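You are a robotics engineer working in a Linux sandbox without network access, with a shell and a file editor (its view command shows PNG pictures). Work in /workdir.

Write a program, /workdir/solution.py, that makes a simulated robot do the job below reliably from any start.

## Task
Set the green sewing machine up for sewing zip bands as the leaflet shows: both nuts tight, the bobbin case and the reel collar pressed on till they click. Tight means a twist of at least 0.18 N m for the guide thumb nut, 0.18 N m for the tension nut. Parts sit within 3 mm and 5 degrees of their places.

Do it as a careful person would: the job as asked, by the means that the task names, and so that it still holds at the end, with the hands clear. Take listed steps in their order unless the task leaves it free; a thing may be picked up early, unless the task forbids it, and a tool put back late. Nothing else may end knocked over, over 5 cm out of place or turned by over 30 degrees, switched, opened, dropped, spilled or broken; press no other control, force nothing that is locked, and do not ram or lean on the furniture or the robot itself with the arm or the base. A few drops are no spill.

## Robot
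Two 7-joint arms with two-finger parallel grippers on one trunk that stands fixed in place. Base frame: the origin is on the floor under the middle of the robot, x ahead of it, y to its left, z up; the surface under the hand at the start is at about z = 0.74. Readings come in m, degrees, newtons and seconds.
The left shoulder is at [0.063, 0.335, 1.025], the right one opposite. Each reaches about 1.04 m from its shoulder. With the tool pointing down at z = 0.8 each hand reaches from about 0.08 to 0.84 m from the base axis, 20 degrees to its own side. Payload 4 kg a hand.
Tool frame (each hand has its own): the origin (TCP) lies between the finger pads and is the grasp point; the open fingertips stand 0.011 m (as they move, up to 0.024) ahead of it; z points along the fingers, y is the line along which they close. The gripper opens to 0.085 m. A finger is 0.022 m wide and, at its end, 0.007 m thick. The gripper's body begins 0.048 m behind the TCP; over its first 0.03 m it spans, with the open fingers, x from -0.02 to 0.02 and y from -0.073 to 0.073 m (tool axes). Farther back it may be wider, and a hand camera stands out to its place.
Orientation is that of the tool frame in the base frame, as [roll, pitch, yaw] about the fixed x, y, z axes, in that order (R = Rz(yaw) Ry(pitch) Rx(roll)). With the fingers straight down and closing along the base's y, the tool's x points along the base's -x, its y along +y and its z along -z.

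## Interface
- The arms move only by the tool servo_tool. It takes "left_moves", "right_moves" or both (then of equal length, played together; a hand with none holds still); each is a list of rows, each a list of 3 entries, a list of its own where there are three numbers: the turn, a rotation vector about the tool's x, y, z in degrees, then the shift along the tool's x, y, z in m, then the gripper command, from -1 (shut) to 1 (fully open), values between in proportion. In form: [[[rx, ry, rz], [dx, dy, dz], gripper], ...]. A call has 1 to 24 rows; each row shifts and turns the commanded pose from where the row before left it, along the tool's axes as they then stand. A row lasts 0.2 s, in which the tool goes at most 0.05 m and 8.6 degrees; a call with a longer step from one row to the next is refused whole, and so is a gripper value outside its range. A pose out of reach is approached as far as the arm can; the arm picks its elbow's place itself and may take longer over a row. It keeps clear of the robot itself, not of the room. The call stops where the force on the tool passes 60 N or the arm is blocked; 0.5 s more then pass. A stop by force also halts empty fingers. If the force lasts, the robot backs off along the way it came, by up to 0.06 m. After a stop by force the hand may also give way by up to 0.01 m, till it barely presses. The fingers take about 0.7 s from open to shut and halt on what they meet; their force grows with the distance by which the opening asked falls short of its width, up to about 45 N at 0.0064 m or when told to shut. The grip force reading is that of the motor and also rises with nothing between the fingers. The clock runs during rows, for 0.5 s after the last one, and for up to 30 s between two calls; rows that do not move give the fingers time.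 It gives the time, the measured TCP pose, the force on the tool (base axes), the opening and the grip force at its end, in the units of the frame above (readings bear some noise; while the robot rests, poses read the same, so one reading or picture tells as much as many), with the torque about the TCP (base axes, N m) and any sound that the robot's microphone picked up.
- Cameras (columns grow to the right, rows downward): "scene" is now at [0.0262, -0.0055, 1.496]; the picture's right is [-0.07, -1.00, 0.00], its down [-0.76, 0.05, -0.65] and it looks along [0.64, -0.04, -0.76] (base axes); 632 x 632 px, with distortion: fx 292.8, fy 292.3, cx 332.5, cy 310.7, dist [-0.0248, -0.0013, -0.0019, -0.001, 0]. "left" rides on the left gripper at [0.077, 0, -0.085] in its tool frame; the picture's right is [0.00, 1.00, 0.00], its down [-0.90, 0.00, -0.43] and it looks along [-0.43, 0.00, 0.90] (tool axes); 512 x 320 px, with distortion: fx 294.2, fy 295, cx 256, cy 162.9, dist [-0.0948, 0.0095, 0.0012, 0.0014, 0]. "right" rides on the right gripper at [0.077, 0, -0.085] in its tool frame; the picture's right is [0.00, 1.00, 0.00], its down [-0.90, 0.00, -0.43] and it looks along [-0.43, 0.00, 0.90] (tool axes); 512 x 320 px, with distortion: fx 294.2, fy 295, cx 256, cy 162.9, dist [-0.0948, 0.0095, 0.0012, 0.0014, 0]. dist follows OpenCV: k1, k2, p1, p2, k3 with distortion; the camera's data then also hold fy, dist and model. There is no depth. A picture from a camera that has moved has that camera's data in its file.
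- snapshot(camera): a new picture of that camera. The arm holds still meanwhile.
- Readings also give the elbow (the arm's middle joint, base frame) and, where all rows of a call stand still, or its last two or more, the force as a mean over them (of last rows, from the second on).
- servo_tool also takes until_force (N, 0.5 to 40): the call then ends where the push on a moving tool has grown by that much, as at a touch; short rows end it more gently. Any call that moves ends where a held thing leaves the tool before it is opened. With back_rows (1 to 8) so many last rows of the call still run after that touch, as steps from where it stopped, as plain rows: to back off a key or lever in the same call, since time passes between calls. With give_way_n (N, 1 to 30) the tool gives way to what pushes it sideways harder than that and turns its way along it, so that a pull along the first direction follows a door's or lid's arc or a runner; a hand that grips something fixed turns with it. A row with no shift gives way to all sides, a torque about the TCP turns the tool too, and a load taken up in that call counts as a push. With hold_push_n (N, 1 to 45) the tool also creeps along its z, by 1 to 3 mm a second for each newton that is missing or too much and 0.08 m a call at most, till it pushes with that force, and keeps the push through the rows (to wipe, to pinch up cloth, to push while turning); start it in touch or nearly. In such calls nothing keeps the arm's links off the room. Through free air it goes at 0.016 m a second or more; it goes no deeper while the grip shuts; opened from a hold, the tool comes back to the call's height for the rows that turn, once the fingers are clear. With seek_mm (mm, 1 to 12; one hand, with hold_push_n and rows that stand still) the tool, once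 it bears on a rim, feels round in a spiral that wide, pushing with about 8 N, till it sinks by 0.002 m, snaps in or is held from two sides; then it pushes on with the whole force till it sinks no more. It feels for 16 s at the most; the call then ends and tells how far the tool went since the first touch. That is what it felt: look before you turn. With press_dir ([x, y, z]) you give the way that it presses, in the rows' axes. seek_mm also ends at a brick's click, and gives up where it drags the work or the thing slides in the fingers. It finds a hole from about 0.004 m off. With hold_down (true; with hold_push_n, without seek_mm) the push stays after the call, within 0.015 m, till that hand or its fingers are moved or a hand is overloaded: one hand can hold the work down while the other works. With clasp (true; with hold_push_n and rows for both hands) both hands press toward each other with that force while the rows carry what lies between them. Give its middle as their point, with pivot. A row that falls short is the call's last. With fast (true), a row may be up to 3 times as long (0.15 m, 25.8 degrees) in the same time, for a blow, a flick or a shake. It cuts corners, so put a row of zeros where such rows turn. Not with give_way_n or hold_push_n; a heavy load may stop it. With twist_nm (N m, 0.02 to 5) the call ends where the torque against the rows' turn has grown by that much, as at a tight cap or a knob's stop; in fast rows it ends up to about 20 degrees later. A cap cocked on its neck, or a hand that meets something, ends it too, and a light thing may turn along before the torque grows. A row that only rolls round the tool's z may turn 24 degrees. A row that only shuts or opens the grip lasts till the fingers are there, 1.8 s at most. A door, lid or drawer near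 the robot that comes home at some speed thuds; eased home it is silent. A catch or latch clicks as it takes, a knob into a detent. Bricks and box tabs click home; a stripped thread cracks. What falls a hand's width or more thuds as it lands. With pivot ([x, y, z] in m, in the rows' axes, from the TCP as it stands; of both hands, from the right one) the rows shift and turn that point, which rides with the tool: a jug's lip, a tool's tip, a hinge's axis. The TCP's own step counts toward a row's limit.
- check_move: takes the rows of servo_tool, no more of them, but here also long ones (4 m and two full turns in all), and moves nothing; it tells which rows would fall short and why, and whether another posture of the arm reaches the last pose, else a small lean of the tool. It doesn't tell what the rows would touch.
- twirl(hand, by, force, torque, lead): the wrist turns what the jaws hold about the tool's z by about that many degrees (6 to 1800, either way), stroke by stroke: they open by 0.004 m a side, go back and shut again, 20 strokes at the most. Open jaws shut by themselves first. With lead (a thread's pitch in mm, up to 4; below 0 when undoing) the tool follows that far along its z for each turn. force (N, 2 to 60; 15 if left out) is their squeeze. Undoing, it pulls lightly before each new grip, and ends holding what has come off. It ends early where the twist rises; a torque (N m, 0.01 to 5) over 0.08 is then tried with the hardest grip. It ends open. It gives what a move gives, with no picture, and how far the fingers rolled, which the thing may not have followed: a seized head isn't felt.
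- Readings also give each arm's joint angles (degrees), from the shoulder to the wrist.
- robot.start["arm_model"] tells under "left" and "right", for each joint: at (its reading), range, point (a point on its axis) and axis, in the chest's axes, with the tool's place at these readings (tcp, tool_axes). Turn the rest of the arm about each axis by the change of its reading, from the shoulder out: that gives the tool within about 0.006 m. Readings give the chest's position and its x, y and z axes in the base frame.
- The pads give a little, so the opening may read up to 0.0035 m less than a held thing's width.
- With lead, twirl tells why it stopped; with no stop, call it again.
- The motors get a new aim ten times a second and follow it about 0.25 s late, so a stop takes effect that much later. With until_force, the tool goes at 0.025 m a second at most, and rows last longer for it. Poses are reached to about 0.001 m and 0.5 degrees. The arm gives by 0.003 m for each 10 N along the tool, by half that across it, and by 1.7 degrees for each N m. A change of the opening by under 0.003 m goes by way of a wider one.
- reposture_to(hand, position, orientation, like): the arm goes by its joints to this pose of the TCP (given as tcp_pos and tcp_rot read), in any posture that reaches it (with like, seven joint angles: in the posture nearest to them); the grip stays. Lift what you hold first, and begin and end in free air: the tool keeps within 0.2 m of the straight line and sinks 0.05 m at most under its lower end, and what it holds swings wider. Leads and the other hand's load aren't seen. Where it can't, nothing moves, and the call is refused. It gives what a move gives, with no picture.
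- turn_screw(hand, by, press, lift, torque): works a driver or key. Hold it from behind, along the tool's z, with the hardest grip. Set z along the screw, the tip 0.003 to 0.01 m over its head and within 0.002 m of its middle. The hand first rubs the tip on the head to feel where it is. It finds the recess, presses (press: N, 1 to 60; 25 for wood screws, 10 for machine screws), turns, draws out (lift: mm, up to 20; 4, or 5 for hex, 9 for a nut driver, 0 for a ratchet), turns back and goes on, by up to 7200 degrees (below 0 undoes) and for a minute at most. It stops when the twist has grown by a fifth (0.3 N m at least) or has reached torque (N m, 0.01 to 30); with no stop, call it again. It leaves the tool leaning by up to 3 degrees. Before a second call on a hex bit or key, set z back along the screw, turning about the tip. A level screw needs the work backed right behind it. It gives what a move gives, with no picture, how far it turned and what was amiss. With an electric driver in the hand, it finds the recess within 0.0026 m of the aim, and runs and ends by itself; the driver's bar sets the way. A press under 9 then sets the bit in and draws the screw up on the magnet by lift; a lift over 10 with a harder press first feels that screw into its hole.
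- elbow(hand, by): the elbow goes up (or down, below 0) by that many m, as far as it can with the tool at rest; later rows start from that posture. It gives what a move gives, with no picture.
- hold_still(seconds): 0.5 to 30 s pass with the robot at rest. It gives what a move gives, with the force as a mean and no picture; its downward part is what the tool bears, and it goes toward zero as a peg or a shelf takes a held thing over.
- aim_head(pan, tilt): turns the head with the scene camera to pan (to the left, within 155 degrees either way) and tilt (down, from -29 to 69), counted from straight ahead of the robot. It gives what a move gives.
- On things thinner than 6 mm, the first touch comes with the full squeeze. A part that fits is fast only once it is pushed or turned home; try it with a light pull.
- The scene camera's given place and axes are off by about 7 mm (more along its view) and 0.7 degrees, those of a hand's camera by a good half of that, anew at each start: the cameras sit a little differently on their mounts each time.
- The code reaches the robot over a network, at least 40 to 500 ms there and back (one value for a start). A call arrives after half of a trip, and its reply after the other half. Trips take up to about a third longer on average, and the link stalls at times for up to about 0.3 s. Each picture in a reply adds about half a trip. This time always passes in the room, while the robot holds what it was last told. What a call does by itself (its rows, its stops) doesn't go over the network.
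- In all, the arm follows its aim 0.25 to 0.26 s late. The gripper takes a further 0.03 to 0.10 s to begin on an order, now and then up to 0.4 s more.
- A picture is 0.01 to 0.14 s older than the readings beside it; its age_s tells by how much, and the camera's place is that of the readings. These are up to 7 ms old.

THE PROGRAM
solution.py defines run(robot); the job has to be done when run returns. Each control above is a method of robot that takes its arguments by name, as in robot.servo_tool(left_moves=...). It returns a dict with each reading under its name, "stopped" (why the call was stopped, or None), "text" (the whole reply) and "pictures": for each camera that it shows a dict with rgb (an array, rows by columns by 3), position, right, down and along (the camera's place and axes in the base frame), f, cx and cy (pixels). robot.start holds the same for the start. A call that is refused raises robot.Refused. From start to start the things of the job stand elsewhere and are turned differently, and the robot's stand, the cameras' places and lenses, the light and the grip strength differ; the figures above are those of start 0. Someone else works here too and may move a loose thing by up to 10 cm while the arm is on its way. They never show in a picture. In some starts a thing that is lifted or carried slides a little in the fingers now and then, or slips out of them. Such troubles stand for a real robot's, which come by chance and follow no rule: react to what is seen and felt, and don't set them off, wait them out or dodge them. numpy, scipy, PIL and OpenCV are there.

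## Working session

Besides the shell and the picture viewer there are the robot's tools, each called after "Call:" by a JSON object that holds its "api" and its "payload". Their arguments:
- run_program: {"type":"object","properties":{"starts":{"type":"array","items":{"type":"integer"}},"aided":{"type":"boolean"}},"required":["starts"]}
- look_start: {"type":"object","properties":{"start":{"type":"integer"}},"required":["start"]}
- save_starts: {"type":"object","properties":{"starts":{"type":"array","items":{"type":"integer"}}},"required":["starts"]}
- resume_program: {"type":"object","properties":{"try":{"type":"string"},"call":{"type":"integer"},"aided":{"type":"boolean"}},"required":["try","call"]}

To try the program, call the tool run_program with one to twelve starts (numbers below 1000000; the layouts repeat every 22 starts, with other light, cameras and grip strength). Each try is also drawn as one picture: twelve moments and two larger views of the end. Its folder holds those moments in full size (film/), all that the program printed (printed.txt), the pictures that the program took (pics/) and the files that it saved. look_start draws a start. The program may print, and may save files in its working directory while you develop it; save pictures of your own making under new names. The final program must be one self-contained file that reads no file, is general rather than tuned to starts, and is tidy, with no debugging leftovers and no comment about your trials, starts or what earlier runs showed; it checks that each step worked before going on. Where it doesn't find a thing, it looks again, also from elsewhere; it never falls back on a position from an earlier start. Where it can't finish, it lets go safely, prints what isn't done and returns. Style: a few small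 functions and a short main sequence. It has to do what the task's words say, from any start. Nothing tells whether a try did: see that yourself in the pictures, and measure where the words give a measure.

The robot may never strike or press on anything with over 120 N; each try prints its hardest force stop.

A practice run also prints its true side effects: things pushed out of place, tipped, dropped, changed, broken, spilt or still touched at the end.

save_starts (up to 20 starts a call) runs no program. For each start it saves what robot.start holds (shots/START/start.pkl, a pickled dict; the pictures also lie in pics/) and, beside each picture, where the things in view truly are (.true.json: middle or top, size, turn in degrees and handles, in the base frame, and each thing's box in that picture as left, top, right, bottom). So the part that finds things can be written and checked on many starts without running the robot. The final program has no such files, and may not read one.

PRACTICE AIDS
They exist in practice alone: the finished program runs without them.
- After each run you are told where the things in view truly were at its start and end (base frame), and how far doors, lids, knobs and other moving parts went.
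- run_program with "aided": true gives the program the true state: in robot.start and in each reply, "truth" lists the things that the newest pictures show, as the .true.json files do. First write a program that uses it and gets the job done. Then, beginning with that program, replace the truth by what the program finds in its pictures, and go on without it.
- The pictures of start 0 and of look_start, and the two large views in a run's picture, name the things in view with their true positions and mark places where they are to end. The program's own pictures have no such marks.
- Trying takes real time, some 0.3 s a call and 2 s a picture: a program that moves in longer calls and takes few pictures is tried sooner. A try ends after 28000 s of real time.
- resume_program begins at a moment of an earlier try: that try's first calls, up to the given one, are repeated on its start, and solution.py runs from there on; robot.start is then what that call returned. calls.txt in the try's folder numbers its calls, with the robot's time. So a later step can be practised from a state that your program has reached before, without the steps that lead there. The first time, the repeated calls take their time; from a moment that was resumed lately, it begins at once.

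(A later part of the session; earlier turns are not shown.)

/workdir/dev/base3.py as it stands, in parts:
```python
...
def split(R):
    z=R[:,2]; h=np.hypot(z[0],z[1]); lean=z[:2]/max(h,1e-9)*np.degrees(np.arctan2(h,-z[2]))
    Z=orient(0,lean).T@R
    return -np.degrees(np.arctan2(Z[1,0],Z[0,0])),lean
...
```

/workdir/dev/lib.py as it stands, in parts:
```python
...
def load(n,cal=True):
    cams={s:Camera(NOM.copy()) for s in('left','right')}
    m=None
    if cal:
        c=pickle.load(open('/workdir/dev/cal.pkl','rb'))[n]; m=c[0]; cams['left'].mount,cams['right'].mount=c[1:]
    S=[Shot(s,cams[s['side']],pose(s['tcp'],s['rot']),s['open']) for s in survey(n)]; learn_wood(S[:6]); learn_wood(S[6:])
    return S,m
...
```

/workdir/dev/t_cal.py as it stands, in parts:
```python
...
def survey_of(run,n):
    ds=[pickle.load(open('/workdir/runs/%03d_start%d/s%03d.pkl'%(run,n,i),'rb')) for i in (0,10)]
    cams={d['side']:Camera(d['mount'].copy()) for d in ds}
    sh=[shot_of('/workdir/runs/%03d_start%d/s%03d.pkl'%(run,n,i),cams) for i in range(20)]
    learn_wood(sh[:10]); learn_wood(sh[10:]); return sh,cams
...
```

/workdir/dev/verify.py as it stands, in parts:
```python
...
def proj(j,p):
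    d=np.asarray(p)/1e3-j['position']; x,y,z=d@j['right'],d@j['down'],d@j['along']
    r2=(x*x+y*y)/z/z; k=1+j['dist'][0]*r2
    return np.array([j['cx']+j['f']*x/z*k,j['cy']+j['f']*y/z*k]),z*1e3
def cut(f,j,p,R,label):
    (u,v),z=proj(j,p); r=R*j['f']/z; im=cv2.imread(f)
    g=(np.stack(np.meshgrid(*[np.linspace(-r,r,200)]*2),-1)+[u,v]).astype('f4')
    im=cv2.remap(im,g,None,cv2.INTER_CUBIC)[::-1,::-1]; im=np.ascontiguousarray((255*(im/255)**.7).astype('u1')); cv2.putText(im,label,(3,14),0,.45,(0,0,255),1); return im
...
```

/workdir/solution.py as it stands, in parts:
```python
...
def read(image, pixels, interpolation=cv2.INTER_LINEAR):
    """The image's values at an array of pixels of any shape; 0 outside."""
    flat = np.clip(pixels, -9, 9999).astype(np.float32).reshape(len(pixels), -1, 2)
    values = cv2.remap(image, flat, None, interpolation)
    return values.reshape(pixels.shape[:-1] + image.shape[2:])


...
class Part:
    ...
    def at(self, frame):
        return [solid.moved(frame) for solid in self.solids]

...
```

```bash
cd /workdir; cat dev/verify.py; python dev/verify.py 49; ls runs/049_start125 | head -20; ls runs/049_start125/pics | wc -l; ls runs/049_start125/film
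```

```text
# verify.py RUN : crops of bay (last picture before the cover) and top post (after the nut) from the program's own pictures
import sys,glob,json,re,cv2,numpy as np
run=int(sys.argv[1]); only=list(map(int,sys.argv[2:]))
MX={0:(587,-80),1:(637,-30),2:(637,20),3:(587,-80),4:(637,-30),5:(587,20),6:(587,-30),7:(587,-80),8:(587,-80),9:(587,20),10:(587,-80),11:(637,20)}
import pickle; CAL=pickle.load(open('/workdir/dev/cal.pkl','rb'))
def proj(j,p):
    d=np.asarray(p)/1e3-j['position']; x,y,z=d@j['right'],d@j['down'],d@j['along']
    r2=(x*x+y*y)/z/z; k=1+j['dist'][0]*r2
    return np.array([j['cx']+j['f']*x/z*k,j['cy']+j['f']*y/z*k]),z*1e3
def cut(f,j,p,R,label):
    (u,v),z=proj(j,p); r=R*j['f']/z; im=cv2.imread(f)
    g=(np.stack(np.meshgrid(*[np.linspace(-r,r,200)]*2),-1)+[u,v]).astype('f4')
    im=cv2.remap(im,g,None,cv2.INTER_CUBIC)[::-1,::-1]; im=np.ascontiguousarray((255*(im/255)**.7).astype('u1')); cv2.putText(im,label,(3,14),0,.45,(0,0,255),1); return im
cols=[]
for d in sorted(glob.glob('/workdir/runs/%03d_start*'%run),key=lambda d:int(d.split('start')[1])):
    n=int(d.split('start')[1])
    if only and n not in only: continue
    m=CAL[n%22][0]; at=lambda *p:m[:3,:3]@p+m[:3,3]
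    P=[(f[:-4]+'png',json.load(open(f))) for f in sorted(glob.glob(d+'/pics/*.json'),key=lambda f:int(f.split('/')[-1].split('_')[0])) if 'scene' not in f]
    def near(p,dmax):
        return [(f,j) for f,j in P if 0<proj(j,p)[1]<dmax and abs(proj(j,p)[0][0]-256)<60 and 60<proj(j,p)[0][1]<300]
    bay=near(at(-128,5,25),175); top=near(at(5.4,14.6,235),185)
    cells=[cut(*bay[i],at(-128,5,25),42,'%d bay %d/%d'%(n,i,len(bay))) for i in (-3,-2,-1) if len(bay)>=-i]
    cells+=[cut(*top[i],at(5.4,14.6,232),36,'top %d/%d'%(i,len(top))) for i in (-3,-2,-1)]
    cols.append(np.hstack([np.zeros((200,200,3),'u1')]*(6-len(cells))+cells))
if len(cols)%2: cols.append(cols[0]*0)
h=len(cols)//2; cv2.imwrite('/workdir/v/a.png',np.hstack([np.vstack(cols[:h]),np.vstack(cols[h:])]))
calls.txt
film
film.png
pics
printed.txt
solution.py
162
00_0s.png
01_43s.png
02_78s.png
03_168s.png
04_243s.png
05_342s.png
06_472s.png
07_647s.png
08_843s.png
09_1049s.png
10_1233s.png
11_1396s.png
```

View /workdir/v/a.png

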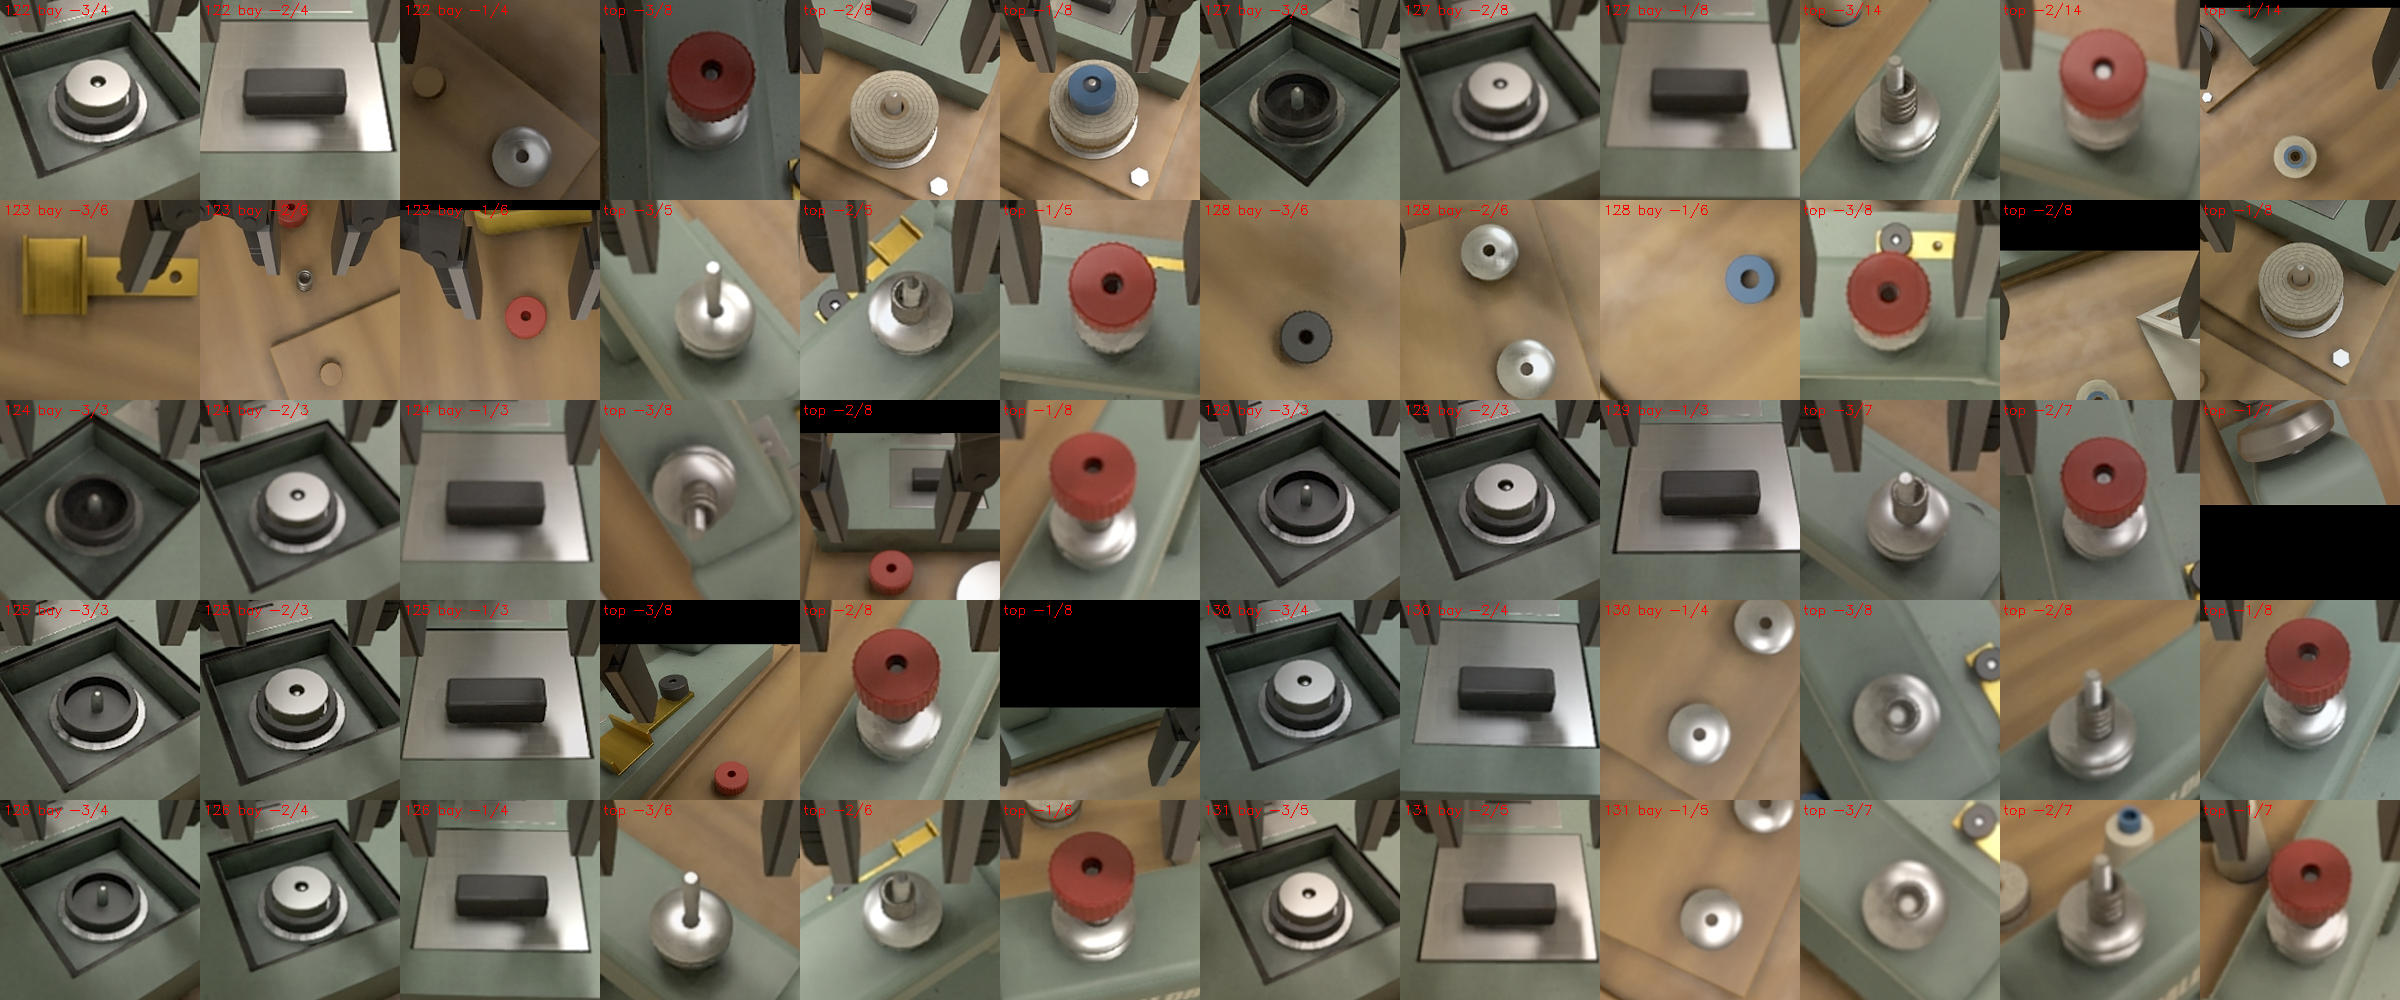

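```bash
cd /workdir; cat > dev/verify2.py <<'EOF'
import sys,glob,json,cv2,numpy as np,pickle
src=open('/workdir/dev/verify.py').read()
exec(src[src.index('import pickle'):src.index('cols=[]')])
rows=[]
for run,n,what in [(48,121,'bay'),(49,123,'bay'),(49,128,'bay'),(49,125,'top')]:
    d='/workdir/runs/%03d_start%d'%(run,n)
    m=CAL[n%22][0]; at=lambda *p:m[:3,:3]@p+m[:3,3]
    P=[(f[:-4]+'png',json.load(open(f))) for f in sorted(glob.glob(d+'/pics/*.json'),key=lambda f:int(f.split('/')[-1].split('_')[0])) if 'scene' not in f]
    p=at(-128,5,25) if what=='bay' else at(5.4,14.6,232)
    L=[(f,j) for f,j in P if 0<proj(j,p)[1]<185 and abs(proj(j,p)[0][0]-256)<60 and 60<proj(j,p)[0][1]<300]
    cells=[cut(f,j,p,42,'%d %s'%(n,f.split('/')[-1])) for f,j in L[:8]]
    rows.append(np.hstack(cells+[np.zeros((200,200,3),'u1')]*(8-len(cells))))
cv2.imwrite('/workdir/v/b.png',np.vstack(rows))
EOF
python dev/verify2.py; for d in runs/049_start*; do cmp $d/solution.py solution.py; done; grep -c "" runs/049_start127/calls.txt; head -5 runs/049_start127/calls.txt; grep -i -o "snap\|pop\|thud\|crack" runs/049_start*/calls.txt | sort | uniq -c
```

```text
996
1 6.7 s reposture_to
2 12.9 s reposture_to
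3 15.1 s servo_tool
4 16.2 s hold_still
5 16.2 s snapshot
     84 runs/049_start122/calls.txt:snap
     76 runs/049_start123/calls.txt:snap
     87 runs/049_start124/calls.txt:snap
     78 runs/049_start125/calls.txt:snap
     87 runs/049_start126/calls.txt:snap
    109 runs/049_start127/calls.txt:snap
     84 runs/049_start128/calls.txt:snap
     86 runs/049_start129/calls.txt:snap
     83 runs/049_start130/calls.txt:snap
     88 runs/049_start131/calls.txt:snap
```

View /workdir/v/b.png

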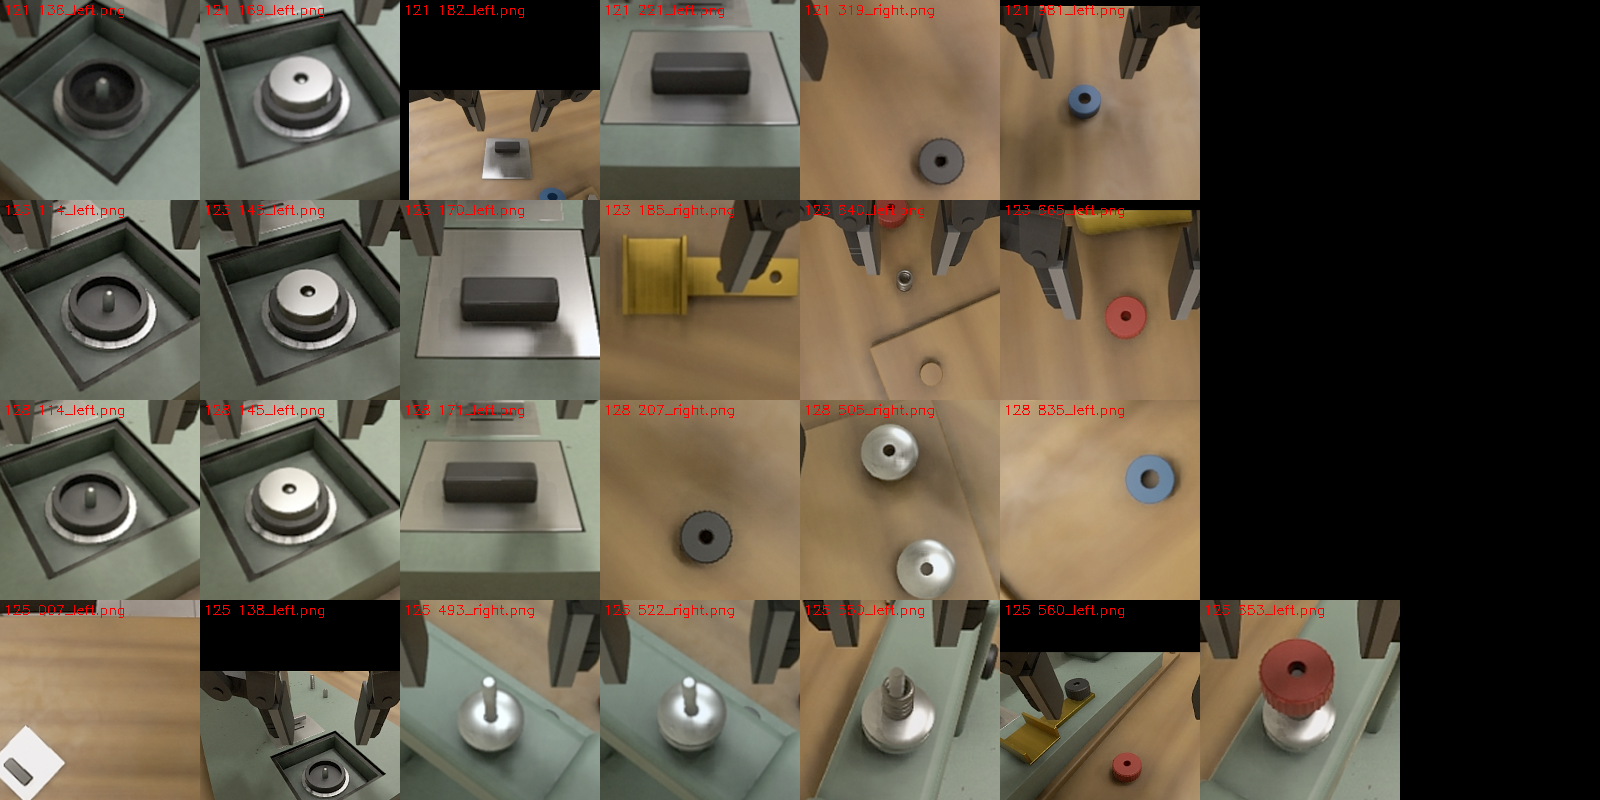

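View /workdir/runs/049_start127/film.png

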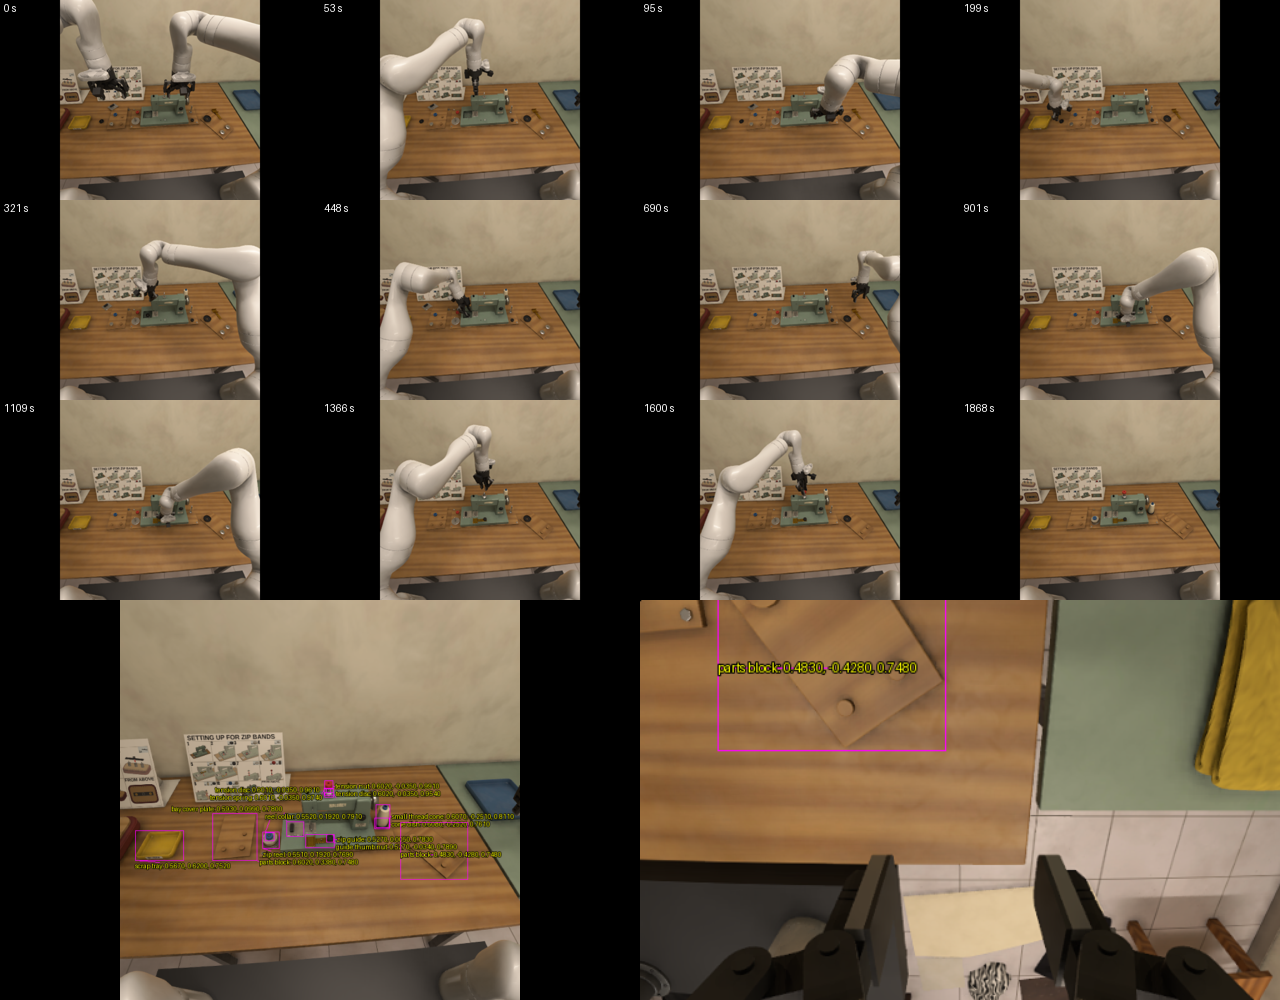

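```bash
cd /workdir; grep -n -i "click\|snapped_in\|\"snap\"\|'snap'\|\"pop\"" solution.py; echo ----; sed -n '/^def snapped_in/,/^def /p' solution.py | head -30; echo ----; tail -75 solution.py; echo ----; grep -n -i "open(\|pickle\|truth\|\.json\|np\.load\|imread\|imwrite\|trial\|start [0-9]\|layout" solution.py
```

```text
498:    clicks: bool = False
624:        round_part("bobbin case", Seat(BAY, 18.5, 20, clicks=True), Hold(33.5, 4.5, steepest=18), "black",
660:        round_part("reel collar", Seat(REEL_POST, 45, 15, clicks=True), Hold(27.4, 5.5), "blue",
1029:    def __init__(self, robot, side, clicks):
1030:        self.robot, self.side, self.sign, self.clicks = robot, side, 1 if side == "left" else -1, clicks
1042:        self.clicks += re.findall("snap|pop", str(reply.get("heard")))
1181:        self.clicks = []        # the snaps and pops heard since work on the present part began
1182:        self.arms = [Arm(robot, side, self.clicks) for side in ("left", "right")]
1197:    def snapped_in(self, part):
1198:        """Whether the part has clicked if it has to, and nothing has popped out since."""
1199:        return self.clicks[-1] == "snap" if self.clicks else not part.seat.clicks
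1670:    click has snapped in."""
1674:            if part.seat.clicks or not bench.snapped_in(part):
1676:            if bench.snapped_in(part):
1681:    if part.reversible and part.seat.clicks and shortfall(move) < part.seat.slack:
1683:        raise Trouble("it does not click this way up")
1746:    if not bench.snapped_in(part):
1827:    bench.clicks.clear()
----
----
def neighbours(bench, part, frame, reach):
    """The loose parts that lie within reach of where this one would be at that pose, the nearest first."""
    loose = [other for other in bench.parts if other is not part and not other.done and other.pose is not None]
    gaps = {other: min(solid.distance(apply(other.pose, other.rims[:, :3])).min() for solid in part.at(frame))
            for other in loose}
    return sorted((other for other in loose if gaps[other] < reach), key=gaps.get)


def next_move(bench, part):
    """Fitting the part if that can be done; else setting it, or a part that is in the way, down elsewhere."""
    seat = bench.seat_of(part)
    crowd = neighbours(bench, part, seat, 22)
    if not crowd:
        locate(bench, part)
        move = plan_unhooking(bench, part)
        if move:
            return unhook, move
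        move = plan_fitting(bench, part)
        if move:
            return fit, move
        crowd = [part] + neighbours(bench, part, part.pose, 90) + neighbours(bench, part, seat, 90)
        crowd.sort(key=lambda other: 0 if other is part and tilt(part.pose) > 3 else other.shifts)
    for other in crowd:
        if other is not part:
            locate(bench, other)
        move = plan_aside(bench, other)
        if move:
            return set_down, move
    raise Trouble("neither hand can get a grip on it")


def install(bench, part):
    """Brings one part onto its seat, starting over wherever a step fails."""
    reason = "it cannot be held as needed"
    bench.clicks.clear()
    for _ in range(16):
        try:
            empty_hand(bench)
            step, move = next_move(bench, part)
            grip(bench, move)
            step(bench, move)
        except Missing:
            raise
        except Trouble as trouble:
            print(f"{part.name}: {trouble}")
            reason = trouble
        if part.done:
            return
    raise Trouble(f"the {part.name} could not be fitted: {reason}")


def stand_clear(bench, failures):
    """Leaves the hands empty and away from the work, as far as that can be done."""
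    for step in (empty_hand, Bench.park):
        try:
            step(bench)
        except failures as trouble:
            print(f"The hands may not be clear: {trouble}.")


def run(robot):
    bench, failures = Bench(robot), (Trouble, robot.Refused)
    try:
        for arm in bench.arms:
            arm.unfold()
        shots = bench.survey()
        bench.find_machine(shots)
        take_stock(bench, shots)
        for part in bench.parts:
            install(bench, part)
        print("All parts are in place.")
    except failures as trouble:
        print(f"Stopped: {trouble}. Not done:", ", ".join(part.name for part in bench.parts if not part.done))
    finally:
        stand_clear(bench, failures)
----
```

```bash
cd /workdir; sed -n 1730,1765p solution.py; cat runs/048_start*/printed.txt runs/049_start*/printed.txt | sed 's/^[^:]*: //' | sort | uniq -c | sort -rn; grep -l "slipped" runs/04[89]_start*/printed.txt | wc -l
```

```text
            angle = nip_up((heading(start @ inverse(arm.tool)) + 20) % 360 - 20)
        turned += angle
        go_back(angle)
    if turned < 360 * (turns - 2.5):
        raise Trouble("it binds before it is screwed down")
    print(f"{move.part.name}: bears a twist of {sum(twists[-4:]) / 4:.2f} N m")


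def check_seated(bench, move):
    """Looks whether the part has stayed on its seat; in doubt, from two more sides."""
    part, seat = move.part, bench.seat_of(move.part)
    shot = move.arm.shoot()
    seen, support, _ = fit_part(part, seat, [shot], bench.body, [1, 1, 2, 2, 2, 2])
    if support < 0.3 or length(seen[:3, 3] - seat[:3, 3]) > 2.8 or tilt(seen) > 5:
        if not inspect(bench, part, seat) or length(part.pose[:3, 3] - seat[:3, 3]) > 3 or tilt(part.pose) > 5:
            raise Trouble("it has not stayed on its seat")
    if not bench.snapped_in(part):
        raise Trouble("it has popped out again")
    part.pose, part.done = seat, True


def fit(bench, move):
    """Carries the part to its seat, makes it fast there and lets it go."""
    if move.part.wound and not shows_rings(move.part, in_hand(move), move.arm.shoot()):
        take_as_upside_down(move)
        raise Trouble("it is upside down")
    if move.source is not move.target:
        carry(bench, move)
    push_home(bench, move)
    try:
        if move.part.seat.thread:
            tighten(move)
    finally:
        let_go(bench, move)
    check_seated(bench, move)

     22 All parts are in place.
     18 bears a twist of 0.28 N m
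     12 it slipped out of the fingers
      9 the fingers have no proper hold of it
      6 bears a twist of 0.29 N m
      5 something is in the way of the fingers
      5 bears a twist of 0.31 N m
      5 bears a twist of 0.27 N m
      4 it is no longer where it was seen
      4 bears a twist of 0.30 N m
      3 bears a twist of 0.26 N m
      1 it slides off its seat
      1 it meets nothing on its seat
      1 it does not go onto its seat
      1 it does not click this way up
      1 bears a twist of 0.32 N m
      1 bears a twist of 0.25 N m
      1 bears a twist of 0.21 N m
8
```

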